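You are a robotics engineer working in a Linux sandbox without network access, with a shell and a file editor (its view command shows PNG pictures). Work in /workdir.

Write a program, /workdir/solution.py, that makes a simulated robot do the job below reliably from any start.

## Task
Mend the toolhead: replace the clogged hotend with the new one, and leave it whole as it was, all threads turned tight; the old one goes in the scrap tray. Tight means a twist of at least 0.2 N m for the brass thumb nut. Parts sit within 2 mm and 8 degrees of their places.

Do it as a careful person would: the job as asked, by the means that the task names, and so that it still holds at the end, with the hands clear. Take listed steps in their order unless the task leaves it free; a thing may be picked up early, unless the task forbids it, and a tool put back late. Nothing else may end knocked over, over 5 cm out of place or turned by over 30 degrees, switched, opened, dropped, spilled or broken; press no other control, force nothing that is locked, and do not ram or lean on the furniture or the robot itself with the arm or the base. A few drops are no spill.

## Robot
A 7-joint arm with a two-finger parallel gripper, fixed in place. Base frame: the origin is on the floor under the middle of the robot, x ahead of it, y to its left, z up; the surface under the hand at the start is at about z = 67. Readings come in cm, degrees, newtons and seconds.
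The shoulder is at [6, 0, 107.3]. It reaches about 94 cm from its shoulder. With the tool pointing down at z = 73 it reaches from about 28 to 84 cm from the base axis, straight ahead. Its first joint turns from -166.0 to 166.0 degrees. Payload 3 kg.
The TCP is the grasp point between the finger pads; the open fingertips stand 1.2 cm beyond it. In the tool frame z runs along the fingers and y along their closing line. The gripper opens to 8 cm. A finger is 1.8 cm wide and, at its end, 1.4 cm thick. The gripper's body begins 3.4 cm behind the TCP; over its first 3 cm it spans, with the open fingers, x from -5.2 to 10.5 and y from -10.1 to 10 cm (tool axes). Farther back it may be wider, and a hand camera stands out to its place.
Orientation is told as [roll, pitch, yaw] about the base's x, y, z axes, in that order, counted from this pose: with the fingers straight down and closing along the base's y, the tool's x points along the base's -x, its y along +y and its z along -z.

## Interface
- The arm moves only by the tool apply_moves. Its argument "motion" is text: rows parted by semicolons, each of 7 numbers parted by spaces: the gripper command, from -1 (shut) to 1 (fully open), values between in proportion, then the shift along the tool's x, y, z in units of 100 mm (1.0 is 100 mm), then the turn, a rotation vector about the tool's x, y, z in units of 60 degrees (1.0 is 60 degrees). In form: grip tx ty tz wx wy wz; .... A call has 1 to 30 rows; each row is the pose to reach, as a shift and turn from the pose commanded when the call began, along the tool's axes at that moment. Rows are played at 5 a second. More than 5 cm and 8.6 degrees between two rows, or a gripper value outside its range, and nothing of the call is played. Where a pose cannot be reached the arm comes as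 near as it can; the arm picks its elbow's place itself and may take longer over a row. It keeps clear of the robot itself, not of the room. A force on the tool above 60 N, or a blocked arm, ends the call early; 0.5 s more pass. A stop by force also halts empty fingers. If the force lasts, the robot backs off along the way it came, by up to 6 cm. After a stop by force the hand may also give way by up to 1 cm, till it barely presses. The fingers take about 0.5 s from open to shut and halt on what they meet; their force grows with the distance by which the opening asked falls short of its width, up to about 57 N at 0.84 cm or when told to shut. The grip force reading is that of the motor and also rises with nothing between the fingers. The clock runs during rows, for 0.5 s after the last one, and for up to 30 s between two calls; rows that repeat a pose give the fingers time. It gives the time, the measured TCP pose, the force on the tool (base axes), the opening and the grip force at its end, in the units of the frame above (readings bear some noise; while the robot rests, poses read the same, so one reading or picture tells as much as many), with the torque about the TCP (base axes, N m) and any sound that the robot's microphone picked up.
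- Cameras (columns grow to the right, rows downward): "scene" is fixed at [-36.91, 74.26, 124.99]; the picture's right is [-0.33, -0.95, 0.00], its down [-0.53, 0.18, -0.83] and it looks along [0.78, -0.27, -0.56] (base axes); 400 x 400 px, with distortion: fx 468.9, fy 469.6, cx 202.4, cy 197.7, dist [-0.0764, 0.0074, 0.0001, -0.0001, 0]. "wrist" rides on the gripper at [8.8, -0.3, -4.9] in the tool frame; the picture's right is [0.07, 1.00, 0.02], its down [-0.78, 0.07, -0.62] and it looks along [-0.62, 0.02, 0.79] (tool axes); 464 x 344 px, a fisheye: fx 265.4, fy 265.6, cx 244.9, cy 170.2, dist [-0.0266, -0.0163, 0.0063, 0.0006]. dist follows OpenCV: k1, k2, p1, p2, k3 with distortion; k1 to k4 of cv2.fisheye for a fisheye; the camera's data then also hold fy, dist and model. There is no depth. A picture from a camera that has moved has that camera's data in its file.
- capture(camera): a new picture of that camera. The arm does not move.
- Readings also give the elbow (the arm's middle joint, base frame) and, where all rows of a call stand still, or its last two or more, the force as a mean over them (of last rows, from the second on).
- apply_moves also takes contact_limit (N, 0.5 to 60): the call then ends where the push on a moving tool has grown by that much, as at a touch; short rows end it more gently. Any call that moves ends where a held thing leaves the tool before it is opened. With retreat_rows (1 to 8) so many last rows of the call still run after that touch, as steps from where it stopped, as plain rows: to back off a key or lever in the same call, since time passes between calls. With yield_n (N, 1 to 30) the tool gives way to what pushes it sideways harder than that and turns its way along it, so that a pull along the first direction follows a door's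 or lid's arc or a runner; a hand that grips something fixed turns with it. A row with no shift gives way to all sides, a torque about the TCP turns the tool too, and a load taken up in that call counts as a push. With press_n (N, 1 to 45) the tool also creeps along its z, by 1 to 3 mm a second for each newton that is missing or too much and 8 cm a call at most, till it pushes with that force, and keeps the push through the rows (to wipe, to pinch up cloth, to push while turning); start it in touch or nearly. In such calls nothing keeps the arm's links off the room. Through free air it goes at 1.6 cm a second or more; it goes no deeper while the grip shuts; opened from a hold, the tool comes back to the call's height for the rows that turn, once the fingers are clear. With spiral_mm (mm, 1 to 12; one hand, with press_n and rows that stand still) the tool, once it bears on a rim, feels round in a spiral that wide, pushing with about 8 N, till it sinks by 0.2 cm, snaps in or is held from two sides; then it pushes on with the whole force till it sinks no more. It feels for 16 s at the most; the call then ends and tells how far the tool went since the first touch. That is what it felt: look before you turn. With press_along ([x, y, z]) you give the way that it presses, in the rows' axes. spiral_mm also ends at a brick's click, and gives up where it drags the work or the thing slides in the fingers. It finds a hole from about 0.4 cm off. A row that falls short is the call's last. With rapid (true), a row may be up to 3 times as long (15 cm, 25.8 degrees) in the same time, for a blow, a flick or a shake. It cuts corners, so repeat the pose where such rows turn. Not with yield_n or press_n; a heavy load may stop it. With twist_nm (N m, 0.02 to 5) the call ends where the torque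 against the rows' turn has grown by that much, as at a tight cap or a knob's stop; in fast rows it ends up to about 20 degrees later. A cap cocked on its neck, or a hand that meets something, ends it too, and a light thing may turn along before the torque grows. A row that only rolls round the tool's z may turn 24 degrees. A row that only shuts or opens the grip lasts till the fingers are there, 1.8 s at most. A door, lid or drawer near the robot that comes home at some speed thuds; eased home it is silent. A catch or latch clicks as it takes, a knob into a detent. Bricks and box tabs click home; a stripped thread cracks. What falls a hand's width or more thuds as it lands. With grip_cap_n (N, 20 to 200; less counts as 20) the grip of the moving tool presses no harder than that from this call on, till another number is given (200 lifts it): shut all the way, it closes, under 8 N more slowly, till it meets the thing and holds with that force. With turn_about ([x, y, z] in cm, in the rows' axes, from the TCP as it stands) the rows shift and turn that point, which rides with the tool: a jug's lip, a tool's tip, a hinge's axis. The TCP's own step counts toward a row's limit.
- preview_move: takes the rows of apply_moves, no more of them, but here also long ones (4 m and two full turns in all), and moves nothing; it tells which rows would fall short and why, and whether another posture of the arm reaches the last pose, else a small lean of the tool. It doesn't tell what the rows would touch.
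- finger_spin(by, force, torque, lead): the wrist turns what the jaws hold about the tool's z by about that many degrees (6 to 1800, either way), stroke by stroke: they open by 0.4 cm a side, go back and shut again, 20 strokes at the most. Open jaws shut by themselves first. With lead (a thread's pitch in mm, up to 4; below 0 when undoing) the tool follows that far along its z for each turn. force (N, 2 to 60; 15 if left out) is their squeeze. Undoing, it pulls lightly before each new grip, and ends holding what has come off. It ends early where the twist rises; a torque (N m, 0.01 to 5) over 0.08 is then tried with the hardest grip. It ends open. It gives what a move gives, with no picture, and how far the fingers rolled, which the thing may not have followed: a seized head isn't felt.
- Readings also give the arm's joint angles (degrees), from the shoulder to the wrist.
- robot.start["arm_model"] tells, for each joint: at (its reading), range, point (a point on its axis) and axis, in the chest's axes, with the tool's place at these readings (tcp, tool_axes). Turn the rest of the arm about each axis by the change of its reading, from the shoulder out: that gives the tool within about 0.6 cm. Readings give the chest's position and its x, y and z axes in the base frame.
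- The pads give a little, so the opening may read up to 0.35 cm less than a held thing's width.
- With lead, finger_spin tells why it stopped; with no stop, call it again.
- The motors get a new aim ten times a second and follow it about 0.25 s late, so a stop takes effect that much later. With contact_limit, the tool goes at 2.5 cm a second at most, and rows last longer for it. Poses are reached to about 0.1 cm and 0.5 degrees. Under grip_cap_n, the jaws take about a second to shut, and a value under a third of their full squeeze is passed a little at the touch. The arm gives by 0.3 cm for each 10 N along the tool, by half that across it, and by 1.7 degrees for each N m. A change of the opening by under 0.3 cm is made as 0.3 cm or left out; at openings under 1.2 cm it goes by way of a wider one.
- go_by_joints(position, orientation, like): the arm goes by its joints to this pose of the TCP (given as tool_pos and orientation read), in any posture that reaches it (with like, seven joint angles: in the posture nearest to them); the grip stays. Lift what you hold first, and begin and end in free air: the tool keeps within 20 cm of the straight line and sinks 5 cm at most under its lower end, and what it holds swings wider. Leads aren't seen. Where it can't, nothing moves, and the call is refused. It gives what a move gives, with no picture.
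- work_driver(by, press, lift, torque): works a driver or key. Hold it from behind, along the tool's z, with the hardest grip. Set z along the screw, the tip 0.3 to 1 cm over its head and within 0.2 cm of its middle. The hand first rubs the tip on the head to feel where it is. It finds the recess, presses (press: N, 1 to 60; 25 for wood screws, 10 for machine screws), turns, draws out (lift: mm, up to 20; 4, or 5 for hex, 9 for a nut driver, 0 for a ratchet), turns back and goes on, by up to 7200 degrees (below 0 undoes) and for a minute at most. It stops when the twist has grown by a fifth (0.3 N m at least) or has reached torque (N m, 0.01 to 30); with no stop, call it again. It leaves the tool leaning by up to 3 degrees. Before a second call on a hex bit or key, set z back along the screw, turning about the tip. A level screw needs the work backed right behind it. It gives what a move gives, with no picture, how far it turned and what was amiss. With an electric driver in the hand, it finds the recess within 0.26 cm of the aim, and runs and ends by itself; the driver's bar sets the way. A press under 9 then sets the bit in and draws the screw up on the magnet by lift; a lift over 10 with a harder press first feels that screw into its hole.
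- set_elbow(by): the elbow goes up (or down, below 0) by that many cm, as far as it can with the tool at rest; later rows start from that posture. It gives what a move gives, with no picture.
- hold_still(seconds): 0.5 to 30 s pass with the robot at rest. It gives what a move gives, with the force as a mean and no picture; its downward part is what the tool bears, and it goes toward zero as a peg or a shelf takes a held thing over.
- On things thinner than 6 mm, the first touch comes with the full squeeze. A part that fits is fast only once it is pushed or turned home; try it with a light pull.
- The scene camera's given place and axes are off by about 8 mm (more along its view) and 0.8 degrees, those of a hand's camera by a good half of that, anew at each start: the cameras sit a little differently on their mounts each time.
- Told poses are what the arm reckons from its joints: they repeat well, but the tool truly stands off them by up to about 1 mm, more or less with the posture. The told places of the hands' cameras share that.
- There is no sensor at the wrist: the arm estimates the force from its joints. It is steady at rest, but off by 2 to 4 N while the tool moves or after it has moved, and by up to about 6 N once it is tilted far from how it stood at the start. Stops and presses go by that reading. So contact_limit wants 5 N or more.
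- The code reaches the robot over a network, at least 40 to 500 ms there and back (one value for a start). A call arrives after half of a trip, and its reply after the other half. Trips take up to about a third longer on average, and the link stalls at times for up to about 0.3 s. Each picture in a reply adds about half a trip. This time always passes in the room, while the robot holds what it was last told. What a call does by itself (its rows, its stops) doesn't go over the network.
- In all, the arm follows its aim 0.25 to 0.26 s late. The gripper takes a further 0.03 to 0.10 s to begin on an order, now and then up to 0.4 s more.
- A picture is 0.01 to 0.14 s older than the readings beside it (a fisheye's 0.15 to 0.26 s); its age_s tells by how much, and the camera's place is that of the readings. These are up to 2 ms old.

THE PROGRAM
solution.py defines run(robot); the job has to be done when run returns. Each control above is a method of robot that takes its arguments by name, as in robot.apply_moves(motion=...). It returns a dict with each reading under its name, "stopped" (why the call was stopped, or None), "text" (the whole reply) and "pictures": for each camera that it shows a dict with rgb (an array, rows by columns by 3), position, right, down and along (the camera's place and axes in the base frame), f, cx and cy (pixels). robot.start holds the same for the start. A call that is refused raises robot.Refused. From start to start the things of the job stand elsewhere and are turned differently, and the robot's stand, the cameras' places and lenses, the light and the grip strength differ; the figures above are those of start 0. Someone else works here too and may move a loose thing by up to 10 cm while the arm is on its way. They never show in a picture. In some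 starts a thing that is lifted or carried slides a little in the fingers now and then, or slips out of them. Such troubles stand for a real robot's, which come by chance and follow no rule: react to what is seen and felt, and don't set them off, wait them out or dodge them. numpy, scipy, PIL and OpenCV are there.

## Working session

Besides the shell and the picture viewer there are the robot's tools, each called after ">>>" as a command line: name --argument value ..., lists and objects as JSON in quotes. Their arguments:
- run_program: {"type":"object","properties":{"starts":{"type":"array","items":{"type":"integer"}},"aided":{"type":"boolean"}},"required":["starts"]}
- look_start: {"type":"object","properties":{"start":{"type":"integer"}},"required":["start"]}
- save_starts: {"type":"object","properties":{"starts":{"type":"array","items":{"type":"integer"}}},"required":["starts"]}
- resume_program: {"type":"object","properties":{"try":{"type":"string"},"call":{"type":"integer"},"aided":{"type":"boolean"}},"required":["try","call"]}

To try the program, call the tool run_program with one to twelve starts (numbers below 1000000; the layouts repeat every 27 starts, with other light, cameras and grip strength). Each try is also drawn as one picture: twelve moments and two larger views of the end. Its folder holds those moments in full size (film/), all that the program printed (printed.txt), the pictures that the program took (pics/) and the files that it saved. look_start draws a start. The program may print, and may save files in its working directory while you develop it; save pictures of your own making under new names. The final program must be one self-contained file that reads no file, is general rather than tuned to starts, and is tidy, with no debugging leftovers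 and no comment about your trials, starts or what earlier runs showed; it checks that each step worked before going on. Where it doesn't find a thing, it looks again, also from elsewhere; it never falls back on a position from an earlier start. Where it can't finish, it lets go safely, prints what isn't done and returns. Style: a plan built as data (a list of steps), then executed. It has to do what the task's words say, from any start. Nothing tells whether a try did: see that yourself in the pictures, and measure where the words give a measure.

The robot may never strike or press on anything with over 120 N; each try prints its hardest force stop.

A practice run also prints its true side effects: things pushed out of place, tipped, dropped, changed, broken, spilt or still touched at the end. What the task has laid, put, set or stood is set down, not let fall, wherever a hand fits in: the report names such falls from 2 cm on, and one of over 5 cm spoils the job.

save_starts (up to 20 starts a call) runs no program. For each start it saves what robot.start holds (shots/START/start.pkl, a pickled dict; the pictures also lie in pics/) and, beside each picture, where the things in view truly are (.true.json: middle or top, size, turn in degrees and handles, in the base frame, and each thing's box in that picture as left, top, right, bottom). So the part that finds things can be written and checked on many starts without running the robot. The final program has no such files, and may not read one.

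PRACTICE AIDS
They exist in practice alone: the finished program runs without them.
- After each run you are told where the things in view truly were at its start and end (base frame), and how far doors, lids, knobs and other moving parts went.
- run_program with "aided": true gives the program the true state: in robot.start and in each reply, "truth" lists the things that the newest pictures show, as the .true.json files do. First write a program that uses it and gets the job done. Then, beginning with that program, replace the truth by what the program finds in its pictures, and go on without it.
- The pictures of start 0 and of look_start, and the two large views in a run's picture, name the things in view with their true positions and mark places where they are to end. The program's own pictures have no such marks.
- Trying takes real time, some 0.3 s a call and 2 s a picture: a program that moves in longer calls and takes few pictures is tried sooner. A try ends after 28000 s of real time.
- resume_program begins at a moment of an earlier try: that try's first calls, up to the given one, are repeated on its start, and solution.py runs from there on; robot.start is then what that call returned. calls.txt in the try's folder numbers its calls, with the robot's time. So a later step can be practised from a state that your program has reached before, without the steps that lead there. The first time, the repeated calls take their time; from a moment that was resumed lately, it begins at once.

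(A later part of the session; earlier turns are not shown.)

```bash
cd /workdir && cat src/70_job.py src/80_plan.py src/40_finding.py dev/tail.py dev/ed.py dev/st.sh dev/v.py
```

```text
# ---------------------------------------------------------------- the steps of the job

STROKE = np.linspace(0, 239, 11)  # the rows of one stroke of the wrist
PITCH = 0.088                     # of the studs, at the design's size
TIGHT = 0.26                      # N m; well over the 0.2 asked, as the reading is noisy


class Job(Handler):

    def find_toolhead(self):
        """Looks round for the toolhead, and takes its size from two more views at different heights."""
        bearing = min(heading(self.home - SHOULDER), MAST_FREE)
        self.arm.open(8.0)
        for swing, reach in SCAN:
            if bearing + swing > MAST_FREE:
                continue
            self.arm.swing_round(bearing + swing, reach, (self.home - SHOULDER)[2], 5)
            views = [self.arm.look()]
            palette = Palette(views[0])
            poses = [spot_toolhead(views[0], palette)]
            for above in ((0, -3, 27), (0, 3, 17)):
                if poses[-1] is not None:
                    self.arm.move(poses[-1] @ upright(above, 0, 10))
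                    views.append(self.arm.look())
                    poses.append(spot_toolhead(views[-1], palette))
            if poses[-1] is None:
                continue
            far, near = ((pose - view.pose)[:3, 3] for pose, view in zip(poses[1:], views[1:]))
            size = (views[2].pose - views[1].pose)[:3, 3] @ (far - near) / norm(far - near) ** 2
            log("size", size)  #dev
            if 0.8 < size < 1.25:
                self.scene = Scene(shift(*(size - 1) * near) @ poses[-1], size, palette)
                return
        raise Setback("the toolhead is nowhere to be seen")

    def measure_toolhead(self):
        """Fits the toolhead's pose and size, and the camera's seat on the hand, to views from all
        round; a touch on the fan gives the height."""
        views = [self.look_from(*place) for place in MEASURING_VIEWS]
        self.calibrate(views, 0.0, 0.7, (14, 10, 6, 4, 3))
        touch = self.scene.head @ upright((0, 0, self.scene.size * (POST_TOP + FAN_TOP) + TIP), 90)
        self.travel(shift(z=1.5) @ touch, 0.0)
        self.arm.feel(shift(z=-1.2) @ touch, 0.2)
        self.arm.move(shift(z=-0.12) @ self.arm.aim)
        rise = (self.arm.pose - touch)[2, 3]
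        self.arm.move(shift(z=4) @ touch)
        if abs(rise) > 1.0:
            raise Setback("the fan is not felt where it is seen")
        self.calibrate(views, rise, 0.003, (8, 4, 2, 2))
        self.scene.palette.learn(views, self.scene.bodies())

    def calibrate(self, views, rise, doubt, reaches):
        """Renews the scene from the views; the fan's top is higher by rise, give or take doubt."""
        scene, eye, top = self.scene, self.arm.eye, POST_TOP + FAN_TOP
        fan = scene.head @ shift(z=scene.size * top + rise)

        def build(x):
            for view in views:
                view.eye = eye @ shift(*x[5:8]) @ turn(*x[8:11])
            return assembly(fan @ shift(*x[:3]) @ turn(z=x[3]) @ grow(scene.size + x[4]) @ shift(z=-top), x[11:])

        spread = [0.6, 0.6, doubt, 2, 0.03] + [0.5] * 3 + [0.6] * 3 + [0.1] * 2
        x, confirmed = fit(views, build, spread, reaches, scene.bodies()[-1:])
        log("calibrate", rise, x, confirmed)  #dev
        if confirmed < 0.45:
            raise Setback("the views of the toolhead do not agree")
        size = scene.size + x[4]
        self.scene = Scene(build(x)[0][1] @ grow(1 / size), size, scene.palette)
        self.arm.eye = views[0].eye
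        truth(self.scene.parts["shroud"])  #dev

    def survey(self):
        """Maps the bench, and makes sure that the tray and the new hotend are there."""
        scene, new = self.scene, self.scene.parts["new hotend"]
        views = [self.look_from(*place) for place in SURVEY_VIEWS]
        scene.map_bench(views)
        more = (self.look_from(*place) for place in SEARCH_VIEWS)
        if not any(scene.measure_tray(view) for view in itertools.chain(views, more)):
            raise Setback("the scrap tray is nowhere to be seen")
        if not any(scene.locate(new, [view]) for view in views[::-1]):
            self.find(new)
        truth(new), truth(scene.parts["scrap tray"])  #dev
        scene.map_bench(views)

    def at_nut(self, nut, wrist):
        """Brings the open fingers round a nut on its stud, with their tips just above the fan."""
        size = self.scene.size
        point = (*nut.seat[:2, 3], size * (POST_TOP + FAN_TOP) + TIP + 0.12)
        tool = self.scene.head @ upright(point, wrist_angle(self.scene.head @ upright(point, 0)) - wrist)
        self.width = size * nut.holds[0][1]
        self.arm.open(self.width + 0.8)
        if norm((self.arm.aim - tool)[:2, 3]) > 0.4:
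            self.travel(tool, self.width + 0.8)
        else:
            self.arm.move(shift(z=max((tool - self.arm.aim)[2, 3], 0)) @ self.arm.aim)
            self.arm.move(shift(z=(self.arm.aim - tool)[2, 3]) @ tool)
        if not self.arm.feel(tool, 0.4):
            self.back_off(self.width + 1.2)
            raise Setback(f"the fingers do not get round the {nut.name}")

    def stroke(self, sense, force):
        """Opens the fingers, winds them back, grips the nut and turns it (sense 1 does it up).
        The wrist is given time to come to rest, or the grip would drag the nut back."""
        rows = [(self.width + 0.7, 0, 0, 0, 0, 0, -sense * angle) for angle in [*STROKE, *STROKE[[-1, -1]]]]
        rows += [(0, 0, 0, 0, 0, 0, -sense * angle) for angle in STROKE[::-1]]
        if not self.arm.play(rows, grip_cap_n=force):
            raise Setback("a stroke of the wrist has been cut short")
        if abs(self.arm.reading["grip_width"] - self.width) > 0.5:
            raise Setback("the nut is not between the fingers")

    def on_thread(self, pull):
        """Whether the gripped nut resists a light pull. If it doesn't, it stays lifted."""
        aim = self.arm.aim
        self.arm.follow([shift(z=pull) @ aim] * 2, 1.0)
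        lag = pull - (self.arm.pose - aim)[2, 3]
        log("lag", lag, self.arm.reading["wrist_force"], nutz())  #dev
        held_back = lag > 0.35 * pull or not self.arm.move(shift(z=1.2) @ aim, 0.3, contact_limit=8)
        if held_back:
            self.arm.move(aim)
        return held_back

    def unscrew(self, nut):
        """Turns the nut by strokes till it lifts off."""
        self.at_nut(nut, WRIST_MIDDLE - 120)
        for _ in range(24):
            self.stroke(-1, HARD)
            if not self.on_thread(0.45):
                nut.pose = self.scene.head @ shift(*nut.seat[:2, 3], self.scene.size * STUD_TOP + 1.1)
                self.hold(nut)
                self.check_hold()
                return
        raise Setback(f"the {nut.name} has not come off")

    def scrap(self, part):
        """Lays the part in the scrap tray."""
        bin_ = self.scene.parts["scrap tray"]
        self.take(part)
        self.find(bin_)
        if not self.set_down(shift(*bin_.pose[:2, 3], self.scene.bench + 0.4)):
            raise Setback("the tray's floor is not where it was expected")
        self.find(part)
        if norm((part.pose - bin_.pose)[:2, 3]) > 3:
            raise Setback(f"the {part.name} is not in the tray")

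    def refit(self, part):
        """Puts the hotend or the shroud in its place, and checks how it sits."""
        self.insert(part, part.seat, self.scene.size * part.entry, part.nudges)
        self.let_go()
        views = [self.look_from(1, 2, 9, 70, 0), self.look_from(2, 0, 9, 0, 0)]
        part.pose, sure = self.scene.refine(part, views, part.pose)
        off = inv(self.scene.head_in(views[-1]) @ part.seat) @ part.pose
        log("sits", part.name, sure, off[:3, 3], angle_between(off[:3, 2], UP))  #dev
        truth(part)  #dev
        if sure < 1 or norm(off[:3, 3] * [1, 1, 0.7]) > part.leeway or angle_between(off[:3, 2], UP) > 7:
            raise Setback(f"the {part.name} does not sit right")
        part.pose = self.scene.head @ part.seat

    def start_nut(self, nut):
        """Sets the nut on its stud and turns it, still in the same grip, till the thread holds."""
        def caught():
            axis, pressed = shift(*nut.pose[:3, 3]), shift(z=-0.12) @ self.arm.aim
            angles = np.linspace(0, wrist_angle(pressed) - WRIST_MIDDLE - 120, 30)
            self.arm.follow([axis @ turn(z=angle) @ inv(axis) @ pressed for angle in angles], 1.0)
            self.arm.move(shift(z=0.08) @ self.arm.aim)
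            self.check_hold()
            return self.on_thread(0.4)

        top = shift(*nut.seat[:2, 3], self.scene.size * STUD_TOP - 0.1) @ turn(z=135)
        self.insert(nut, top, 0.1, nut.nudges, caught)
        self.held, nut.pose = None, self.scene.head @ top

    def gap(self, nut):
        """How far the nut on its stud stands above its seat."""
        self.arm.open(self.width + 1.6)
        view = self.arm.look()
        seat = self.scene.head_in(view) @ nut.seat
        found = []
        for start in np.arange(0, 0.9, 0.2):
            def build(x):
                return [(nut.shape, shift(*x[1] * view.pose[:3, 0]) @ seat @ shift(z=start + x[0]))]

            x, confirmed = fit([view], build, [0.2, 0.1], (5, 3, 2), self.scene.bodies(but=nut))
            found.append((confirmed, start + x[0]))
        confirmed, gap = max(found)
        log("gap", nut.name, gap, confirmed, nutz())  #dev
        if confirmed < 0.25:
            raise Setback(f"the {nut.name} is not seen on its stud")
        nut.pose = self.scene.head @ nut.seat @ shift(z=gap)
        return gap

    def run_down(self, nut):
        """Turns the nut down with so light a grip that the fingers slip once it is seated."""
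        advance = self.scene.size * PITCH * STROKE[-1] / 360
        for _ in range(6):
            self.at_nut(nut, WRIST_MIDDLE + 120)
            gap = self.gap(nut)
            for _ in range(max(2, round(gap / advance) - 1)):
                self.stroke(1, LIGHT)
                log("stroke", self.arm.reading["torque"], nutz())  #dev
            if gap < 1.5 * advance:
                return
        raise Setback(f"the {nut.name} does not go down")

    def twists(self, count, step):
        """Turns on by small steps, and gives the twist felt after each."""
        for _ in range(count):
            self.arm.move(self.arm.aim @ turn(z=step))
            yield self.arm.reading["torque"][2]

    def tighten(self, nut):
        """Runs the nut down, then turns on with the hardest grip till it is felt to be tight.
        The pads ride over the knurls at last, so it is the peak of the twist that counts."""
        self.run_down(nut)
        self.at_nut(nut, WRIST_MIDDLE)
        idle = np.mean(list(self.twists(8, 3.0)))
        self.arm.open(0.0)
        felt, peak = [0.0, 0.0], 0.0
        for twist in self.twists(24, 3.0):
            felt.append(twist - idle)
            peak = max(peak, np.mean(felt[-3:]))
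            if peak > 2 * TIGHT:
                break
        else:
            self.at_nut(nut, WRIST_MIDDLE + 120)
            for _ in range(2):
                self.stroke(1, HARD)
        log("tight", idle, peak, np.array(felt[2:]), nutz())  #dev
        self.back_off(self.width + 0.8)
        log("after", nutz())  #dev
        if peak < TIGHT:
            raise Setback(f"the {nut.name} is not tight yet")
        print(f"The {nut.name} is tightened to about {peak:.2f} N m.")

    def inspect(self):
        """Withdraws the hand, and checks from above that everything is where it belongs."""
        view = self.look_from(-2, 5, 20, 0, 5)
        for name in ("shroud", "right nut", "left nut"):
            if not self.scene.confirm(self.scene.parts[name], [view]):
                raise Setback(f"the {name} is not seen in its place")

    def give_up(self):
        """Sets down what is held, and takes the hand clear."""
        try:
            if self.held:
                self.set_aside(self.held)
        except (Setback, self.arm.robot.Refused):
            self.arm.feel(shift(z=-12) @ self.arm.aim, 0.5)
        self.arm.open(min(self.arm.reading["grip_width"] + 1.0, 8.0))
        if self.scene:
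            self.arm.move(shift(z=self.scene.bench + 20 - self.arm.aim[2, 3]) @ self.arm.aim)


# ---------------------------------------------------------------- the plan

PLAN = [
    ("find the toolhead", Job.find_toolhead),
    ("measure the toolhead", Job.measure_toolhead),
    ("look over the bench", Job.survey),
    ("unscrew the right nut", Job.unscrew, "right nut"),
    ("set the right nut aside", Job.set_aside, "right nut"),
    ("unscrew the left nut", Job.unscrew, "left nut"),
    ("set the left nut aside", Job.set_aside, "left nut"),
    ("take off the shroud", Job.set_aside, "shroud"),
    ("put the clogged hotend in the scrap tray", Job.scrap, "clogged hotend"),
    ("fit the new hotend", Job.refit, "new hotend"),
    ("put the shroud back", Job.refit, "shroud"),
    ("start the right nut", Job.start_nut, "right nut"),
    ("tighten the right nut", Job.tighten, "right nut"),
    ("start the left nut", Job.start_nut, "left nut"),
    ("tighten the left nut", Job.tighten, "left nut"),
    ("check the finished toolhead", Job.inspect),
]
ATTEMPTS = 6


def carry_out(job, what, step, *names):
    """Does one step of the plan, and again after a setback; tells whether it has worked."""
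    for _ in range(ATTEMPTS):
        try:
            log("=====", what)  #dev
            step(job, *(job.scene.parts[name] for name in names))
            return True
        except (Setback, job.arm.robot.Refused) as setback:
            print(f"{what}: {setback}")
    return False


def run(robot):
    job = Job(robot)
    DEV["job"] = job  #dev
    for done, step in enumerate(PLAN):
        if not carry_out(job, *step):
            job.give_up()
            print("Not done: " + "; ".join(what for what, *_ in PLAN[done:]))
            return
    print("The toolhead is mended.")


# ---------------------------------------------------------------- finding things

class Palette:
    """How the paints look in this light."""

    scatter = np.float32(np.abs(TONES) * [0, 0.15, 0.17] + [0.2, 0.025, 0.045])

    def __init__(self, view):
        pixels = view.grid(3)
        fingers = pixels[view.paints([], pixels)[1] == PAINT["hand"]]
        self.tones = TONES + np.median(tone(view.colours(fingers)), 0) - TONES[PAINT["hand"]]

    def learn(self, views, bodies):
        """Takes the tones from views of bodies whose poses are known."""
        paints = np.concatenate([view.paints(bodies, view.grid(4))[1] for view in views])
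        tones = np.vstack([tone(view.colours(view.grid(4))) for view in views])
        for name in ("bench", "white", "grey", "green", "orange", "brass", "knurl"):
            self.tones[PAINT[name]] = np.median(tones[paints == PAINT[name]], 0)

    def unlike(self, tones, paints):
        """How unlike the tones are to the paints, as a negative log likelihood."""
        scatter = self.scatter[paints]
        distance = (((tones - self.tones[paints]) / scatter) ** 2).sum(-1)
        return 2.5 * np.log1p(distance / 3) + np.log(scatter.prod(-1))

    def shows(self, rgb, names):
        """Where the colours are more like one of the named paints than like any other."""
        tones = tone(rgb)
        costs = [self.unlike(tones, paint) for paint in range(len(TONES))]
        return np.isin(np.argmin(costs, 0), [PAINT[name] for name in names])

    def blobs(self, view, names):
        """The pixels of each patch of the named paints, largest first."""
        labels, _ = ndimage.label(ndimage.binary_opening(self.shows(view.rgb, names), np.ones((3, 3))))
        patches = [np.column_stack(where[::-1])
                   for where in ndimage.value_indices(labels, ignore_value=0).values()]
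        return sorted((patch for patch in patches if len(patch) >= 20 and view.covers(patch.mean(0))),
                      key=len, reverse=True)

    def support(self, view, shape, poses, scene):
        """For each pose, how much better the shape explains the colours there than the scene
        does without it, as a mean over its pixels."""
        place = poses[0][:3, 3]
        radius = 2 * shape.radius * view.focal[0] / norm(place - view.pose[:3, 3])
        pixels = view.grid(max(1, int(radius / 22)))
        pixels = pixels[norm(pixels - view.project(place), axis=1) < radius]
        tones, rays = tone(view.colours(pixels)), view.rays(pixels)
        behind, paints = view.paints(scene, pixels)
        without, gains = self.unlike(tones, paints), []
        for pose in poses:
            depth, paints = shape.cast(pose, view.pose[:3, 3], rays)
            seen = depth < behind
            gain = np.clip(without[seen] - self.unlike(tones[seen], paints[seen]), -3, 3)
            gains.append(gain.sum() / (seen.sum() + 10))
        return np.array(gains)


UNIT_SHAPES = [Shape(MOUNT), Shape(SHROUD), Shape(NUT), Shape(NUT)]


def assembly(pose, slack=(0.1, 0.1)):
    """The bodies of the whole toolhead; slack is how far each nut stands above its seat."""
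    nuts = [shift(0, side * STUD_Y, POST_TOP + PLATE_TOP + gap) for side, gap in zip(SIDES, slack)]
    return [(shape, pose @ seat) for shape, seat in zip(UNIT_SHAPES, [shift(), shift(z=POST_TOP), *nuts])]


def spot_toolhead(view, palette):
    """The toolhead's pose in one view, taken to be of the design's size, or None. It is known by
    two brass nuts with orange between them, and from its drawings by the bench around it."""
    best, most = None, 0.5
    camera = view.pose[:3, 3]
    nuts = [view.on_level(patch.mean(0), camera[2] - 1) - camera
            for patch in palette.blobs(view, ["brass"])[:25]]
    plate = [(x, y, POST_TOP + PLATE_TOP) for x in (-1.7, -1, 1, 1.7) for y in (-3.3, -2.6, 2.6, 3.3)]
    around = [(x, y, 0) for x in (-8, 8) for y in range(-9, 10, 2)]
    for first, second in itertools.permutations(nuts, 2):
        middle, drop = (first + second) / 2, 2 * STUD_Y / (norm(second - first) + 1e-6)
        start = (shift(*camera + middle * drop) @ turn(z=heading(second - first) - 90)
                 @ shift(z=-POST_TOP - PLATE_TOP - NUT_TOP))
        orange, paper = (palette.shows(view.colours(view.project(apply(start, points))), names).mean()
                         for points, names in ((plate, ["orange", "knurl"]), (around, ["paper"])))
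        if not 12 < drop < 65 or orange < 0.4 or paper > 0.6:
            continue

        def build(x):
            return assembly(shift(*middle * x[0]) @ start @ shift(x[1], x[2]) @ turn(z=x[3]))

        x, confirmed = fit([view], build, [3, 1, 1, 5], (5, 3, 2, 2))
        if confirmed > most:
            best, most = build(x)[0][1], confirmed
    return best


# ======================= development only =======================
import pickle, time as _time, traceback, builtins
np.set_printoptions(linewidth=250, precision=2, suppress=True)
DEV = dict(t=0, truth={}, shots=[], job=None, n=0)
_LOG = open('log.txt', 'w')
def log(*a):
    f = lambda x: f'{x:.2f}' if isinstance(x, (float, np.floating)) else str(x).replace('\n', '')
    _LOG.write(f"{DEV['t']:6.1f} " + ' '.join(f(x) for x in a) + '\n'); _LOG.flush()
def print(*a): log('PRINT', *a); builtins.print(*a)
def keep(pic, arm):
    p = dict(pic); j = DEV['job']; sc = j.scene
    p.update(tag=str(DEV['t']), truth=DEV['all'], p=arm.pose[:3, 3], R=arm.pose[:3, :3], w=arm.reading['grip_width'], eye=arm.eye)
    if sc: p.update(head=sc.head, size=sc.size, tones=sc.palette.tones.copy(), poses={k: v.pose for k, v in sc.parts.items()}, held=j.held and j.held.name, grip=j.grip,
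                    tray=sc.parts['scrap tray'].solids if 'scrap tray' in sc.parts else None)
    DEV['shots'].append(p); log('shot', len(DEV['shots']) - 1)
_N = {'shroud': ('fan shroud', .75), 'right nut': ('brass thumb nut', .915), 'left nut': ('brass thumb nut', .915), 'new hotend': ('new hotend', 0), 'clogged hotend': ('clogged hotend', 0), 'scrap tray': ('scrap tray', 1.3)}
def truth(part):
    name, z = _N[part.name]; sc = DEV['job'].scene; c = apply(part.pose, [0, 0, z * part.size]); H = inv(sc.head)
    ts = [t for t in DEV['all'] or [] if t['name'] == name and 'centre' in t]
    tilt = angle_between(part.pose[:3, 2], UP)
    if not ts: return log('  est', part.name, apply(H, c), 'yaw', heading((H @ part.pose)[:, 0]), 'tilt', tilt)
    t = min(ts, key=lambda t: norm(c - t['centre']))
    log('  est', part.name, apply(H, c), 'true', apply(H, t['centre']), 'err', H[:3, :3] @ (c - t['centre']), 'dyaw', wrap(heading(part.pose[:, 0]) - t['yaw'] - 90), 'tilt', tilt, t['foot_top_z'])
def nutz(): return [(t['foot_top_z'][0], t['yaw']) for t in DEV['all'] or [] if t['name'] == 'brass thumb nut']
class Spy:
    def __init__(s, r): s.r = r; s.start = r.start; s.Refused = r.Refused; DEV['all'] = r.start.get('truth')
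    def __getattr__(s, name):
        def call(**kw):
            try: l = getattr(s.r, name)(**kw)
            except s.Refused as e: log('REFUSED', name, e, kw); raise
            DEV['all'] = l.get('truth'); DEV['n'] += 1
            if 'tool_pos' in l:
                DEV['t'] = l['time_s']; j = DEV['job']
                t = [x for x in l['text'].split('\n') if not x.startswith(('chest', 'elbow', 'joint', 'time_s', 'tool_pos', 'orientation', 'wrist_force', 'torque', 'grip_width', 'grasp_force', 'mean'))]
                T = (inv(j.scene.head) if j.scene else np.eye(4)) @ tool_pose(l); y, tl = yaw_and_tilt(T)
                log('    .', DEV['n'], name[:5], T[:3, 3], f'{wrap(y):.1f}', tl[:2].round(1), 'F', l['wrist_force'], 'T', l['torque'][2], 'w', l['grip_width'], l['grasp_force'], np.round(l['joint angles']).astype(int), l['stopped'] or '', ' / '.join(t)[:200])
            return l
        return call
_run = run
def run(robot):
    c0 = _time.process_time()
    try: _run(Spy(robot))
    except Exception: log(traceback.format_exc().replace('\n', ' | ')); raise
    finally:
        log('cpu', _time.process_time() - c0); pickle.dump(DEV['shots'], open('shots.pkl', 'wb')); sc = DEV['job'].scene
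        if sc: np.savez_compressed('map.npz', bare=sc.bare, clutter=sc.clutter, heights=sc.heights())
def sub(f,a,b):
    f='/workdir/src/'+[x for x in __import__('os').listdir('/workdir/src') if x.startswith(str(f))][0]
    s=open(f).read(); assert s.count(a)==1,(f,a,s.count(a)); open(f,'w').write(s.replace(a,b))
def between(f,a,b,new):
    f='/workdir/src/'+[x for x in __import__('os').listdir('/workdir/src') if x.startswith(str(f))][0]
    s=open(f).read(); i=s.index(a); j=s.index(b,i) if b else len(s); open(f,'w').write(s[:i]+new+s[j:])
#!/bin/bash
# st.sh RUN pattern
for d in $(ls -d /workdir/runs/$1_start* | sort -t t -k3 -n); do grep -E "$2" $d/log.txt | sed "s/^/${d##*start}: /" | cut -c1-${3:-200}; done
import sys,glob,time; sys.path.insert(0,'/workdir/dev')
from cam import *; from mont import mont
for _f in sorted(glob.glob('/workdir/src/*.py')): exec(compile(open(_f).read(),_f,'exec'))
np.set_printoptions(linewidth=250,precision=2,suppress=True)
def tp(p):
    T=np.eye(4); T[:3,:3]=p['R']; T[:3,3]=p['p']; return T
def mk(p,eye=None):
    v=View(p,hand(tp(p),p['w']),p.get('eye',np.eye(4)) if eye is None else eye); v.tool=tp(p); v.pic=p; return v
def draw(v,bodies,others=(),sc=3,reach=2,crop=True,handm=False):
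    im=cv2.resize(np.clip(v.rgb,0,255).astype(np.uint8),None,fx=sc,fy=sc,interpolation=cv2.INTER_CUBIC); P=[]
    if handm:
        g=np.stack(np.meshgrid(np.arange(0,464,4),np.arange(0,344,4)),-1).reshape(-1,2)
        for q in g[(v.paints([],g)[1]==1)|~v.covers(g)]: cv2.circle(im,tuple(int((a+.5)*sc) for a in q),1,(255,0,255),-1)
    for b in bodies:
        pts,n,seen,cl=v.edges(b,[*bodies,*others],reach,3.0); px=v.project(apply(b[1],pts)); P.append(px)
        for a,s,c in zip(px,seen,cl):
            A=tuple(int((q+.5)*sc) for q in a); B=tuple(int((q+.5)*sc) for q in s)
            if c>0.4: cv2.line(im,A,B,(255,255,0),1)
            cv2.circle(im,A,1,(0,255,0) if c>0.4 and norm(a-s)<1 else (255,0,0) if c>0.4 else (0,120,255),-1)
    if crop and P and len(np.vstack(P)):
        P=np.vstack(P); lo=np.maximum(P.min(0)-12,0)*sc; hi=(P.max(0)+12)*sc; im=im[int(lo[1]):int(hi[1]),int(lo[0]):int(hi[0])]
    return im
def things(tr,name): return [t for t in (tr or []) if t['name']==name and 'centre' in t]
def eyeof(e): return shift(*e[:3])@turn(*e[3:6])
import pickle
def log(*a): 
    if VERB: print(*a)
VERB=False
def truth(*a): pass
_C={}
def shots(run):
    if run not in _C: _C[run]=pickle.load(open(f'/workdir/runs/{run}/shots.pkl','rb'))
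    return _C[run]
def state(run,i):
    p=shots(run)[i]; v=mk(p); pal=Palette(v)
    if 'head' not in p: return v,None
    pal.tones[:len(p['tones'])]=p['tones']; sc=Scene(p['head'],p['size'],pal)
    if p['tray']:
        t=Tray('scrap tray',(10,10,2.6)); t.solids=p['tray']; t.shape=Shape(t.solids); sc.parts['scrap tray']=t
    for k,q in p['poses'].items(): sc.parts[k].pose=q
    try: m=np.load(f'/workdir/runs/{run}/map.npz'); sc.bare,sc.clutter=m['bare'],m['clutter']
    except Exception: pass
    return v,sc
```

```bash
cd /workdir && dev/st.sh 030 " gap " 160
```

```text
4:  447.3 gap right nut 0.58 0.85 [(70.0, 35.0), (74.5, 103.0)]
4:  512.7 gap right nut 0.09 0.90 [(70.0, 35.0), (74.0, 73.0)]
4:  532.3 gap right nut 0.07 0.92 [(70.0, 35.0), (74.0, 70.0)]
4:  646.5 gap left nut 0.55 0.95 [(74.5, -39.0), (74.0, 46.0)]
4:  705.2 gap left nut 0.05 0.91 [(74.0, -85.0), (74.0, 46.0)]
5:  516.4 gap right nut 0.60 0.88 [(67.7, -131.0), (72.0, -70.0)]
5:  590.5 gap right nut 0.02 0.84 [(67.7, -131.0), (71.5, 64.0)]
5:  711.7 gap left nut 0.62 0.96 [(72.0, 141.0), (71.5, 43.0)]
5:  792.5 gap left nut 0.04 0.85 [(71.5, -111.0), (71.5, 43.0)]
8:  456.2 gap right nut 0.48 0.89 [(63.4, -168.0), (67.6, 140.0)]
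8:  511.8 gap right nut 0.03 0.87 [(63.4, -168.0), (67.2, 120.0)]
8:  619.3 gap left nut 0.52 0.81 [(67.7, 103.0), (67.2, 91.0)]
8:  687.0 gap left nut 0.09 0.78 [(67.2, 58.0), (67.2, 91.0)]
8:  705.0 gap left nut 0.29 0.76 [(67.2, 57.0), (67.2, 91.0)]
8:  736.1 gap left nut 0.28 0.78 [(67.2, 56.0), (67.2, 91.0)]
8:  766.1 gap left nut 0.28 0.78 [(67.2, 55.0), (67.2, 91.0)]
8:  796.5 gap left nut 0.09 0.78 [(67.2, 54.0), (67.2, 91.0)]
8:  814.8 gap left nut 0.27 0.77 [(67.2, 53.0), (67.2, 91.0)]
8:  845.4 gap left nut 0.14 0.82 [(67.2, 52.0), (67.2, 91.0)]
8:  863.5 gap left nut 0.28 0.80 [(67.2, 52.0), (67.2, 91.0)]
8:  894.1 gap left nut 0.27 0.78 [(67.2, 51.0), (67.2, 91.0)]
8:  925.2 gap left nut 0.28 0.80 [(67.2, 50.0), (67.2, 91.0)]
8:  956.0 gap left nut 0.27 0.78 [(67.2, 49.0), (67.2, 91.0)]
8:  986.6 gap left nut 0.28 0.74 [(67.2, 48.0), (67.2, 91.0)]
8: 1017.2 gap left nut 0.14 0.78 [(67.2, 48.0), (67.2, 91.0)]
8: 1036.0 gap left nut 0.08 0.77 [(67.2, 47.0), (67.2, 91.0)]
8: 1053.8 gap left nut 0.28 0.78 [(67.2, 47.0), (67.2, 91.0)]
8: 1085.1 gap left nut 0.29 0.77 [(67.2, 46.0), (67.2, 91.0)]
8: 1114.8 gap left nut 0.28 0.71 [(67.2, 45.0), (67.2, 91.0)]
8: 1145.3 gap left nut 0.29 0.74 [(67.2, 45.0), (67.2, 91.0)]
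8: 1175.5 gap left nut 0.09 0.75 [(67.2, 44.0), (67.2, 91.0)]
8: 1193.2 gap left nut 0.10 0.79 [(67.2, 44.0), (67.2, 91.0)]
8: 1211.4 gap left nut 0.27 0.72 [(67.2, 43.0), (67.2, 91.0)]
8: 1242.6 gap left nut 0.29 0.76 [(67.2, 43.0), (67.2, 91.0)]
8: 1273.2 gap left nut 0.29 0.76 [(67.2, 42.0), (67.2, 91.0)]
8: 1304.1 gap left nut 0.28 0.76 [(67.2, 41.0), (67.2, 91.0)]
8: 1334.3 gap left nut 0.09 0.72 [(67.2, 41.0), (67.2, 91.0)]
8: 1352.1 gap left nut 0.29 0.74 [(67.2, 41.0), (67.2, 91.0)]
8: 1382.5 gap left nut 0.09 0.76 [(67.2, 40.0), (67.2, 91.0)]
8: 1400.8 gap left nut 0.10 0.75 [(67.2, 40.0), (67.2, 91.0)]
8: 1419.1 gap left nut 0.29 0.73 [(67.2, 40.0), (67.2, 91.0)]
8: 1450.3 gap left nut 0.12 0.76 [(67.2, 39.0), (67.2, 91.0)]
8: 1468.4 gap left nut 0.27 0.75 [(67.2, 39.0), (67.2, 91.0)]
8: 1499.3 gap left nut 0.10 0.76 [(67.2, 38.0), (67.2, 91.0)]
8: 1517.1 gap left nut 0.28 0.75 [(67.2, 38.0), (67.2, 91.0)]
8: 1548.0 gap left nut 0.28 0.77 [(67.2, 38.0), (67.2, 91.0)]
8: 1578.7 gap left nut 0.29 0.78 [(67.2, 37.0), (67.2, 91.0)]
10:  432.6 gap right nut 0.61 0.84 [(71.9, 22.0), (76.9, 35.0)]
10:  493.0 gap right nut 0.08 0.85 [(71.9, 22.0), (76.4, -3.0)]
10:  570.2 gap left nut 0.61 0.89 [(76.9, -48.0), (76.4, -12.0)]
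10:  631.8 gap left nut 0.08 0.88 [(76.4, -111.0), (76.4, -12.0)]
12:  499.2 gap right nut 0.56 0.85 [(69.7, 149.0), (74.6, -57.0)]
12:  563.5 gap right nut 0.03 0.78 [(69.7, 149.0), (74.1, -126.0)]
12:  662.0 gap left nut 0.60 0.87 [(74.6, 53.0), (74.1, -139.0)]
12:  727.5 gap left nut 0.07 0.76 [(74.1, -35.0), (74.1, -139.0)]
13:  436.9 gap right nut 0.63 0.89 [(73.2, -131.0), (78.3, -130.0)]
13:  501.7 gap right nut 0.12 0.86 [(73.2, -131.0), (77.8, -51.0)]
13:  521.0 gap right nut 0.12 0.89 [(73.2, -131.0), (77.8, -53.0)]
13:  539.7 gap right nut 0.13 0.89 [(73.2, -131.0), (77.8, -55.0)]
13:  558.6 gap right nut 0.12 0.87 [(73.2, -131.0), (77.8, -57.0)]
13:  577.3 gap right nut 0.12 0.86 [(73.2, -131.0), (77.8, -58.0)]
13:  596.2 gap right nut 0.12 0.89 [(73.2, -131.0), (77.8, -59.0)]
13:  615.2 gap right nut 0.12 0.89 [(73.2, -131.0), (77.8, -60.0)]
13:  634.0 gap right nut 0.12 0.87 [(73.2, -131.0), (77.8, -61.0)]
13:  653.9 gap right nut 0.12 0.87 [(73.2, -131.0), (77.8, -62.0)]
13:  672.4 gap right nut 0.13 0.86 [(73.2, -131.0), (77.8, -62.0)]
13:  692.0 gap right nut 0.12 0.87 [(73.2, -131.0), (77.8, -63.0)]
13:  711.2 gap right nut 0.12 0.85 [(73.2, -131.0), (77.8, -63.0)]
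13:  729.9 gap right nut 0.12 0.87 [(73.2, -131.0), (77.8, -64.0)]
13:  748.6 gap right nut 0.12 0.87 [(73.2, -131.0), (77.8, -64.0)]
13:  768.3 gap right nut 0.12 0.86 [(73.2, -131.0), (77.8, -65.0)]
13:  787.1 gap right nut 0.12 0.87 [(73.2, -131.0), (77.8, -65.0)]
13:  806.1 gap right nut 0.13 0.84 [(73.2, -131.0), (77.8, -66.0)]
13:  824.7 gap right nut 0.12 0.86 [(73.2, -131.0), (77.8, -66.0)]
13:  843.5 gap right nut 0.12 0.86 [(73.2, -131.0), (77.8, -67.0)]
13:  862.2 gap right nut 0.12 0.86 [(73.2, -131.0), (77.8, -67.0)]
13:  881.0 gap right nut 0.11 0.88 [(73.2, -131.0), (77.8, -68.0)]
13:  899.3 gap right nut 0.12 0.85 [(73.2, -131.0), (77.8, -68.0)]
13:  917.7 gap right nut 0.13 0.84 [(73.2, -131.0), (77.8, -69.0)]
13:  938.4 gap right nut 0.12 0.89 [(73.2, -131.0), (77.8, -69.0)]
13:  957.2 gap right nut 0.13 0.84 [(73.2, -131.0), (77.8, -69.0)]
13:  976.3 gap right nut 0.12 0.85 [(73.2, -131.0), (77.8, -70.0)]
13:  995.5 gap right nut 0.12 0.86 [(73.2, -131.0), (77.8, -70.0)]
13: 1015.2 gap right nut 0.12 0.87 [(73.2, -131.0), (77.8, -70.0)]
13: 1034.1 gap right nut 0.13 0.85 [(73.2, -131.0), (77.8, -71.0)]
13: 1052.9 gap right nut 0.12 0.86 [(73.2, -131.0), (77.8, -71.0)]
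13: 1071.6 gap right nut 0.13 0.88 [(73.2, -131.0), (77.8, -71.0)]
13: 1091.1 gap right nut 0.12 0.89 [(73.2, -131.0), (77.8, -72.0)]
13: 1110.1 gap right nut 0.12 0.89 [(73.2, -131.0), (77.8, -72.0)]
13: 1128.9 gap right nut 0.11 0.87 [(73.2, -131.0), (77.8, -72.0)]
13: 1148.5 gap right nut 0.14 0.88 [(73.2, -131.0), (77.8, -72.0)]
14:  497.7 gap right nut 0.58 0.85 [(70.0, 171.0), (75.0, -106.0)]
14:  561.1 gap right nut 0.09 0.76 [(70.0, 171.0), (74.5, -3.0)]
14:  695.8 gap left nut 0.53 0.80 [(75.0, 25.0), (74.5, -9.0)]
14:  747.4 gap left nut 0.05 0.72 [(74.5, 143.0), (74.5, -9.0)]
16:  465.6 gap right nut 0.50 0.90 [(66.5, -38.0), (70.7, 101.0)]
16:  524.0 gap right nut 0.03 0.89 [(66.5, -38.0), (70.3, -18.0)]
16:  638.9 gap left nut 0.50 0.94 [(70.7, -105.0), (70.3, -76.0)]
16:  695.9 gap left nut 0.04 0.90 [(70.3, 137.0), (70.3, -76.0)]
17:  539.8 gap right nut 0.57 0.89 [(78.2, 108.0), (83.0, 18.0)]
17:  602.3 gap right nut 0.07 0.86 [(78.2, 108.0), (82.5, -19.0)]
17:  737.2 gap left nut 0.56 0.73 [(83.0, 13.0), (82.5, -31.0)]
17:  798.9 gap left nut 0.05 0.74 [(82.5, -46.0), (82.5, -31.0)]
```

```bash
cd /workdir && grep -n "=====\|PRINT" runs/030_start2/log.txt; awk '/put the clogged hotend in the scrap/{f=1} f' runs/030_start2/log.txt | cut -c1-230 | head -90
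```

```text
1:   0.0 ===== find the toolhead
25:  33.0 ===== measure the toolhead
56:  76.9 ===== look over the bench
75:  95.1 ===== unscrew the right nut
111: 175.6 ===== set the right nut aside
124: 191.3 ===== unscrew the left nut
160: 272.3 ===== set the left nut aside
173: 288.6 ===== take off the shroud
209: 322.3 ===== put the clogged hotend in the scrap tray
254: 361.5 PRINT put the clogged hotend in the scrap tray: the tray's floor is not where it was expected
255: 361.5 ===== put the clogged hotend in the scrap tray
278: 379.2 PRINT put the clogged hotend in the scrap tray: the tray's floor is not where it was expected
279: 379.2 ===== put the clogged hotend in the scrap tray
302: 396.4 PRINT put the clogged hotend in the scrap tray: the tray's floor is not where it was expected
303: 396.4 ===== put the clogged hotend in the scrap tray
325: 412.3 PRINT put the clogged hotend in the scrap tray: the tray's floor is not where it was expected
326: 412.3 ===== put the clogged hotend in the scrap tray
349: 429.3 PRINT put the clogged hotend in the scrap tray: the tray's floor is not where it was expected
350: 429.3 ===== put the clogged hotend in the scrap tray
372: 445.4 PRINT put the clogged hotend in the scrap tray: the tray's floor is not where it was expected
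389: 465.0 PRINT Not done: put the clogged hotend in the scrap tray; fit the new hotend; put the shroud back; start the right nut; tighten the right nut; start the left nut; tighten the left nut; check the finished toolhead
 322.3 ===== put the clogged hotend in the scrap tray
 324.6     . 152 apply [ 1.42 -0.1   9.09] 0.1 [-0.   0.4] F [-0.6, 1.1, 0.2] T 0.20 w 7.98 0.10 [76 61  4 68 -5 51 34]  
 326.0     . 153 hold_ [ 1.45 -0.11  9.11] 0.1 [0.1 0.2] F [-1.3, 0.9, 0.3] T 0.17 w 7.98 0.00 [76 61  4 69 -5 50 34]  
 326.0 shot 23
 326.0 refine clogged hotend 1 [-0.29 -0.19  0.3  -0.22 14.63  1.53] 0.37 0.45
 326.0 refine clogged hotend 1 [ -0.16  -0.23   0.28   0.54   9.07 -13.06] 0.35 0.43
 326.0 refine clogged hotend 1 [-0.28  0.14 -0.15  1.52  5.34  5.41] 0.31 0.43
 326.0 refine clogged hotend 1 [ 0.01 -0.08  0.    4.34 -6.72  4.05] 0.32 0.36
 326.0 refine clogged hotend 1 [ 0.07  0.05 -0.06  0.15  3.41 -0.69] 0.51 1.83
 326.0   est clogged hotend [-0.05  0.    2.4 ] true [-0.05  0.    2.5 ] err [ 0.  -0.  -0.1] dyaw 0.21 tilt 0.00 [68.6, 70.7]
 326.0 grip clogged hotend -11.35 -0.19 [array([[-1.  ,  0.  ,  0.  ,  0.  ],       [ 0.  ,  1.  ,  0.  ,  0.  ],       [ 0.  ,  0.  , -1.  ,  0.76],       [ 0.  ,  0.  ,  0.  ,  1.  ]]), np.float64(2.010488958481553), np.float64(
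 331.5     . 155 apply [-0.02 -0.1   6.67] -0.0 [0.1 0.1] F [-0.7, -1.8, 0.7] T 0.22 w 3.17 0.10 [77 62  4 72 -5 46 35]  
 332.8     . 156 hold_ [-0.05 -0.09  6.64] -0.0 [0.1 0.2] F [-0.7, -1.9, 0.4] T 0.23 w 3.17 0.10 [77 62  4 72 -5 46 35]  
 332.8 shot 24
 332.8 refine clogged hotend 2 [ 0.04  0.05 -0.08 -1.08  4.83 -0.08] 0.45 2.20
 332.8   est clogged hotend [-0.05  0.    2.4 ] true [-0.05  0.    2.5 ] err [ 0.  -0.  -0.1] dyaw 0.21 tilt 0.00 [68.6, 70.7]
 332.8 grip clogged hotend -11.35 -0.19 [array([[-1.  ,  0.  ,  0.  ,  0.  ],       [ 0.  ,  1.  ,  0.  ,  0.  ],       [ 0.  ,  0.  , -1.  ,  0.76],       [ 0.  ,  0.  ,  0.  ,  1.  ]]), np.float64(2.010488958481553), np.float64(
 335.1     . 158 apply [-0.03 -0.09  5.63] 0.1 [0.1 0.2] F [-1.5, -0.5, 0.9] T 0.12 w 3.17 0.10 [77 63  4 71 -5 46 35]  
 336.4     . 159 apply [-0.   -0.09  5.11] 0.1 [0.1 0.2] F [-0.3, 0.2, -0.6] T 0.23 w 3.17 0.00 [77 64  4 71 -5 46 35]  
 338.4     . 160 apply [-0.05 -0.08  3.11] 0.1 [0.1 0.2] F [-0.2, 0.6, 0.7] T 0.36 w 3.17 0.10 [77 66  4 69 -5 45 35]  
 340.3     . 161 apply [-0.09 -0.04  3.11] 0.1 [0.2 0.1] F [-2.4, 3.0, -0.3] T 0.07 w 2.03 18.60 [77 66  4 69 -5 45 35]  
 341.8     . 162 apply [-0.04 -0.04  3.1 ] 0.1 [0.2 0.1] F [-2.7, 2.3, 0.6] T 0.11 w 1.98 59.00 [77 66  4 69 -5 45 35]  
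 343.5     . 163 apply [-0.12 -0.11  4.64] 0.1 [0.1 0.1] F [1.1, 1.2, 0.4] T 0.10 w 1.98 59.50 [77 64  4 71 -5 45 35]  
 344.6     . 164 apply [-0.08 -0.14  6.61] 0.1 [0.2 0.1] F [0.2, 1.3, -0.2] T 0.05 w 1.98 59.60 [76 62  5 72 -5 46 35]  
 347.4     . 165 apply [ 0.43 12.91 13.36] -0.1 [ 6.7 -7.5] F [1.7, 1.0, -2.0] T 0.21 w 1.98 58.90 [84 68  5 52 -6 50 42]  
 348.7     . 166 hold_ [ 0.43 12.88 13.34] -0.1 [ 6.7 -7.5] F [1.6, 1.0, -2.0] T 0.21 w 1.98 59.40 [84 68  5 52 -6 50 42]  
 348.7 shot 25
 348.7 refine scrap tray 1 [ 0.27  0.53 -0.    0.2   0.9   0.39] 0.82 2.88
 348.7 refine scrap tray 1 [ 0.27  0.76 -0.32 -0.44 -1.65  9.93] 0.77 2.87
 348.7 refine scrap tray 1 [  0.92   0.51  -0.09 -22.26  18.15 -13.07] 0.41 2.50
 348.7 refine scrap tray 1 [  0.82   0.43   0.03 -24.82  18.1   -4.51] 0.39 2.51
 348.7 refine scrap tray 1 [ 0.14  0.12 -0.    0.21  0.87  0.09] 0.81 2.88
 348.7   est scrap tray [ 1.01 14.52  1.3 ] true [ 0.66 14.7   1.4 ] err [ 0.35 -0.18 -0.1 ] dyaw 0.38 tilt 0.89 [67.3, 69.9]
 351.1     . 168 hold_ [ 0.43 12.88 13.34] -0.1 [ 6.7 -7.5] F [1.7, 1.1, -2.1] T 0.20 w 1.98 59.80 [84 68  5 52 -6 50 42]  
 351.1 shot 26
 351.1 in_hand clogged hotend [-0.09 -0.02 -0.04  0.11  3.07  0.04] 0.83 1.30 1.89
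 351.1 in_hand clogged hotend [ 0.11 -0.01  0.06  0.08  1.96 -0.11] 0.61 1.30 1.89
 351.1   est clogged hotend [ 0.56 12.97 12.7 ] true [ 0.59 13.   12.7 ] err [-0.03 -0.03 -0.  ] dyaw -0.08 tilt 7.81 [78.3, 81.5]
 354.1     . 170 apply [ 0.61 14.27  5.99] 2.5 [ 17.7 -24.6] F [0.5, 0.3, -0.2] T 0.26 w 1.98 59.30 [86 73  2 64 -9 13 45]  
 356.0     . 171 apply [ 0.65 14.28  4.65] 2.5 [ 17.5 -24.9] F [0.7, 0.9, -0.1] T 0.14 w 1.98 59.40 [87 75  1 62 -9 13 45] stopped in row 5: the force on the tool changed by as much as was asked; the commanded pose now lies on the
 357.4     . 172 apply [ 0.65 14.21  4.67] 2.4 [ 17.6 -24.9] F [0.4, -6.9, 3.4] T -0.23 w 1.98 59.20 [87 75  1 62 -9 13 45] stopped in row 3: the force on the tool changed by as much as was asked; the commanded pose now lies on th
 358.9     . 173 apply [ 0.68 14.09  4.61] 2.0 [ 17.5 -24.9] F [0.4, -3.1, 1.5] T 0.17 w 1.98 60.10 [87 75  1 62 -9 13 46] stopped in row 4: the force on the tool changed by as much as was asked; the commanded pose now lies on the
 360.3     . 174 apply [ 0.6 14.1  4.6] 2.1 [ 17.5 -24.9] F [1.5, 0.6, -0.6] T 0.40 w 1.98 59.60 [87 75  1 62 -9 13 46] stopped in row 3: the force on the tool changed by as much as was asked; the commanded pose now lies on the ro
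 360.3 set_down clogged hotend -2.97 -0.31 1.54
 361.5     . 175 apply [ 0.65 14.18  6.59] 2.1 [ 18.1 -24.7] F [1.1, -0.1, -0.7] T 0.29 w 1.98 59.20 [86 72  2 65 -9 13 45]  
 361.5 PRINT put the clogged hotend in the scrap tray: the tray's floor is not where it was expected
 361.5 ===== put the clogged hotend in the scrap tray
 363.4     . 176 apply [ 0.41 12.65 13.29] 0.3 [ 8.  -8.8] F [0.1, 1.1, -0.2] T 0.13 w 1.98 59.50 [84 66  6 57 -6 45 42]  
 364.7     . 177 hold_ [ 0.42 12.69 13.28] 0.3 [ 8.1 -8.9] F [0.5, 1.3, 0.7] T 0.26 w 1.98 59.60 [84 66  6 57 -6 45 42]  
 364.7 shot 27
 364.7 refine scrap tray 1 [0.3  0.54 0.01 0.28 1.18 0.51] 0.83 2.87
 364.7 refine scrap tray 1 [ 0.3   0.53  0.01  0.16  1.19 10.49] 0.83 2.87
 364.7 refine scrap tray 1 [ 0.3   0.54  0.01  0.42  1.15 -9.46] 0.83 2.87
 364.7 refine scrap tray 1 [ -0.02   0.43  -0.69 -10.43  27.16  -5.86] 0.56 2.87
 364.7 refine scrap tray 1 [-0.04  0.02  0.01  0.09  0.26  0.13] 0.83 2.88
 364.7   est scrap tray [ 1.01 14.56  1.3 ] true [ 0.66 14.7   1.4 ] err [ 0.35 -0.14 -0.1 ] dyaw 0.51 tilt 1.17 [67.3, 69.9]
 367.1     . 179 hold_ [ 0.42 12.69 13.28] 0.3 [ 8.1 -8.9] F [0.5, 1.3, 0.7] T 0.26 w 1.98 59.40 [84 66  6 57 -6 45 42]  
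 367.1 shot 28
 367.1 in_hand clogged hotend [ 0.03  0.01 -0.01 -0.08 -0.03  0.17] 0.89 1.65 2.01
 367.1 in_hand clogged hotend [0.13 0.   0.08 0.01 2.2  0.18] 0.71 1.65 2.01
 367.1   est clogged hotend [ 0.54 12.8  12.65] true [ 0.51 12.79 12.7 ] err [ 0.02  0.01 -0.05] dyaw -0.97 tilt 9.92 [78.2, 81.6]
 370.0     . 181 apply [ 0.76 14.45  6.03] 2.7 [ 18.1 -24.8] F [1.5, -1.0, -1.7] T 0.16 w 1.98 59.40 [86 73  2 63 -9 13 44]  
 371.7     . 182 apply [ 0.83 14.38  4.84] 2.6 [ 17.9 -24.6] F [2.2, -0.8, 0.2] T 0.31 w 1.98 59.00 [86 75  2 61 -9 14 44] stopped in row 4: the force on the tool changed by as much as was asked; the commanded pose now lies on the
 373.2     . 183 apply [ 0.74 14.35  4.77] 2.5 [ 17.6 -25. ] F [2.4, 0.1, -0.9] T 0.31 w 1.98 59.30 [87 75  1 61 -9 13 45] stopped in row 3: the force on the tool changed by as much as was asked; the commanded pose now lies on the
 374.4     . 184 apply [ 0.72 14.4   4.8 ] 2.5 [ 17.2 -25.1] F [0.7, 1.4, 1.0] T 0.21 w 1.98 59.20 [87 75  1 61 -9 14 46] stopped in row 2: the force on the tool passed its limit at 60 N (the readings are from after the stop); the
 376.6     . 185 apply [ 0.74 14.11  4.5 ] 1.9 [ 16.6 -24.9] F [3.1, -0.8, -2.7] T 0.12 w 1.98 59.60 [88 75  0 61 -9 14 47] stopped in row 4: the force on the tool changed by as much as was asked; the commanded pose now lies on th
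 378.0     . 186 apply [ 0.71 14.2   4.52] 2.2 [ 16.7 -24.8] F [1.6, 1.4, -1.3] T 0.17 w 1.98 59.50 [87 75  0 61 -9 14 46] stopped in row 3: the force on the tool changed by as much as was asked; the commanded pose now lies on the
 378.0 set_down clogged hotend -2.94 -0.22 1.46
 379.2     . 187 apply [ 0.73 14.26  6.42] 2.4 [ 17.1 -24.8] F [0.0, -0.1, 0.3] T 0.19 w 1.98 59.40 [87 72  1 64 -9 14 46]  stops so far: 1, the hardest at 60 N
 379.2 PRINT put the clogged hotend in the scrap tray: the tray's floor is not where it was expected
 379.2 ===== put the clogged hotend in the scrap tray
 381.1     . 188 apply [ 0.31 12.74 13.26] 0.2 [ 8.3 -9.2] F [0.4, 0.6, -2.0] T 0.22 w 1.98 59.30 [84 65  5 58 -6 44 42]  stops so far: 1, the hardest at 60 N
 382.5     . 189 hold_ [ 0.31 12.74 13.23] 0.2 [ 8.4 -9.3] F [0.5, 0.8, -2.6] T 0.17 w 1.98 59.20 [84 65  5 58 -6 44 42]  stops so far: 1, the hardest at 60 N
 382.5 shot 29
 382.5 refine scrap tray 1 [ 0.31  0.61 -0.02  0.51  1.22  0.47] 0.80 2.88
 382.5 refine scrap tray 1 [ 0.31  0.61 -0.02  0.37  1.26 10.45] 0.80 2.88
 382.5 refine scrap tray 1 [ 0.31  0.61 -0.02  0.61  1.18 -9.51] 0.80 2.88
 382.5 refine scrap tray 1 [ 0.04  0.49 -0.77 -9.07 25.98 -6.21] 0.52 2.82
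 382.5 refine scrap tray 1 [ 0.02  0.01 -0.02  0.24  0.05 -0.03] 0.80 2.88
 382.5   est scrap tray [ 1.03 14.55  1.28] true [ 0.66 14.7   1.4 ] err [ 0.37 -0.15 -0.12] dyaw 0.48 tilt 1.30 [67.3, 69.9]
 384.8     . 191 hold_ [ 0.31 12.74 13.23] 0.2 [ 8.4 -9.3] F [0.6, 0.9, -2.6] T 0.18 w 1.98 59.20 [84 65  5 58 -6 44 42]  stops so far: 1, the hardest at 60 N
 384.8 shot 30
 384.8 in_hand clogged hotend [ 0.03 -0.01  0.02  0.03  0.2  -0.15] 0.85 1.63 1.96
 384.8 in_hand clogged hotend [ 0.11 -0.01  0.1   0.06  0.66 -0.28] 0.60 1.63 1.96
 384.8   est clogged hotend [ 0.4  12.84 12.58] true [ 0.45 12.86 12.6 ] err [-0.04 -0.02 -0.02] dyaw -0.97 tilt 10.25 [78.1, 81.5]
 387.7     . 193 apply [ 0.77 14.46  5.96] 2.4 [ 18.3 -25.3] F [1.5, -0.6, -1.2] T 0.26 w 1.98 59.60 [86 73  2 63 -9 12 45]  stops so far: 1, the hardest at 60 N
 389.6     . 194 apply [ 0.77 14.41  4.8 ] 2.0 [ 17.8 -25.4] F [0.2, -3.0, 3.2] T -0.05 w 1.98 59.70 [87 75  0 61 -9 13 46] stopped in row 5: the force on the tool changed by as much as was asked; the commanded pose now lies on th
 391.1     . 195 apply [ 0.74 14.34  4.71] 2.5 [ 17.3 -25. ] F [1.8, -1.1, 0.5] T 0.16 w 1.98 59.40 [87 75  1 61 -9 14 45] stopped in row 3: the force on the tool changed by as much as was asked; the commanded pose now lies on the
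 392.3     . 196 apply [ 0.68 14.51  4.85] 2.5 [ 17.9 -24.9] F [-5.4, -13.5, 14.1] T -1.21 w 1.98 59.50 [87 75  1 61 -9 13 45] stopped in row 2: the force on the tool changed by as much as was asked; the commanded pose now lies on
 393.8     . 197 apply [ 0.74 14.32  4.79] 2.7 [ 17.7 -25.2] F [1.5, -0.1, -1.5] T 0.31 w 1.98 59.40 [87 75  1 62 -9 13 45] stopped in row 3: the force on the tool changed by as much as was asked; the commanded pose now lies on th
```

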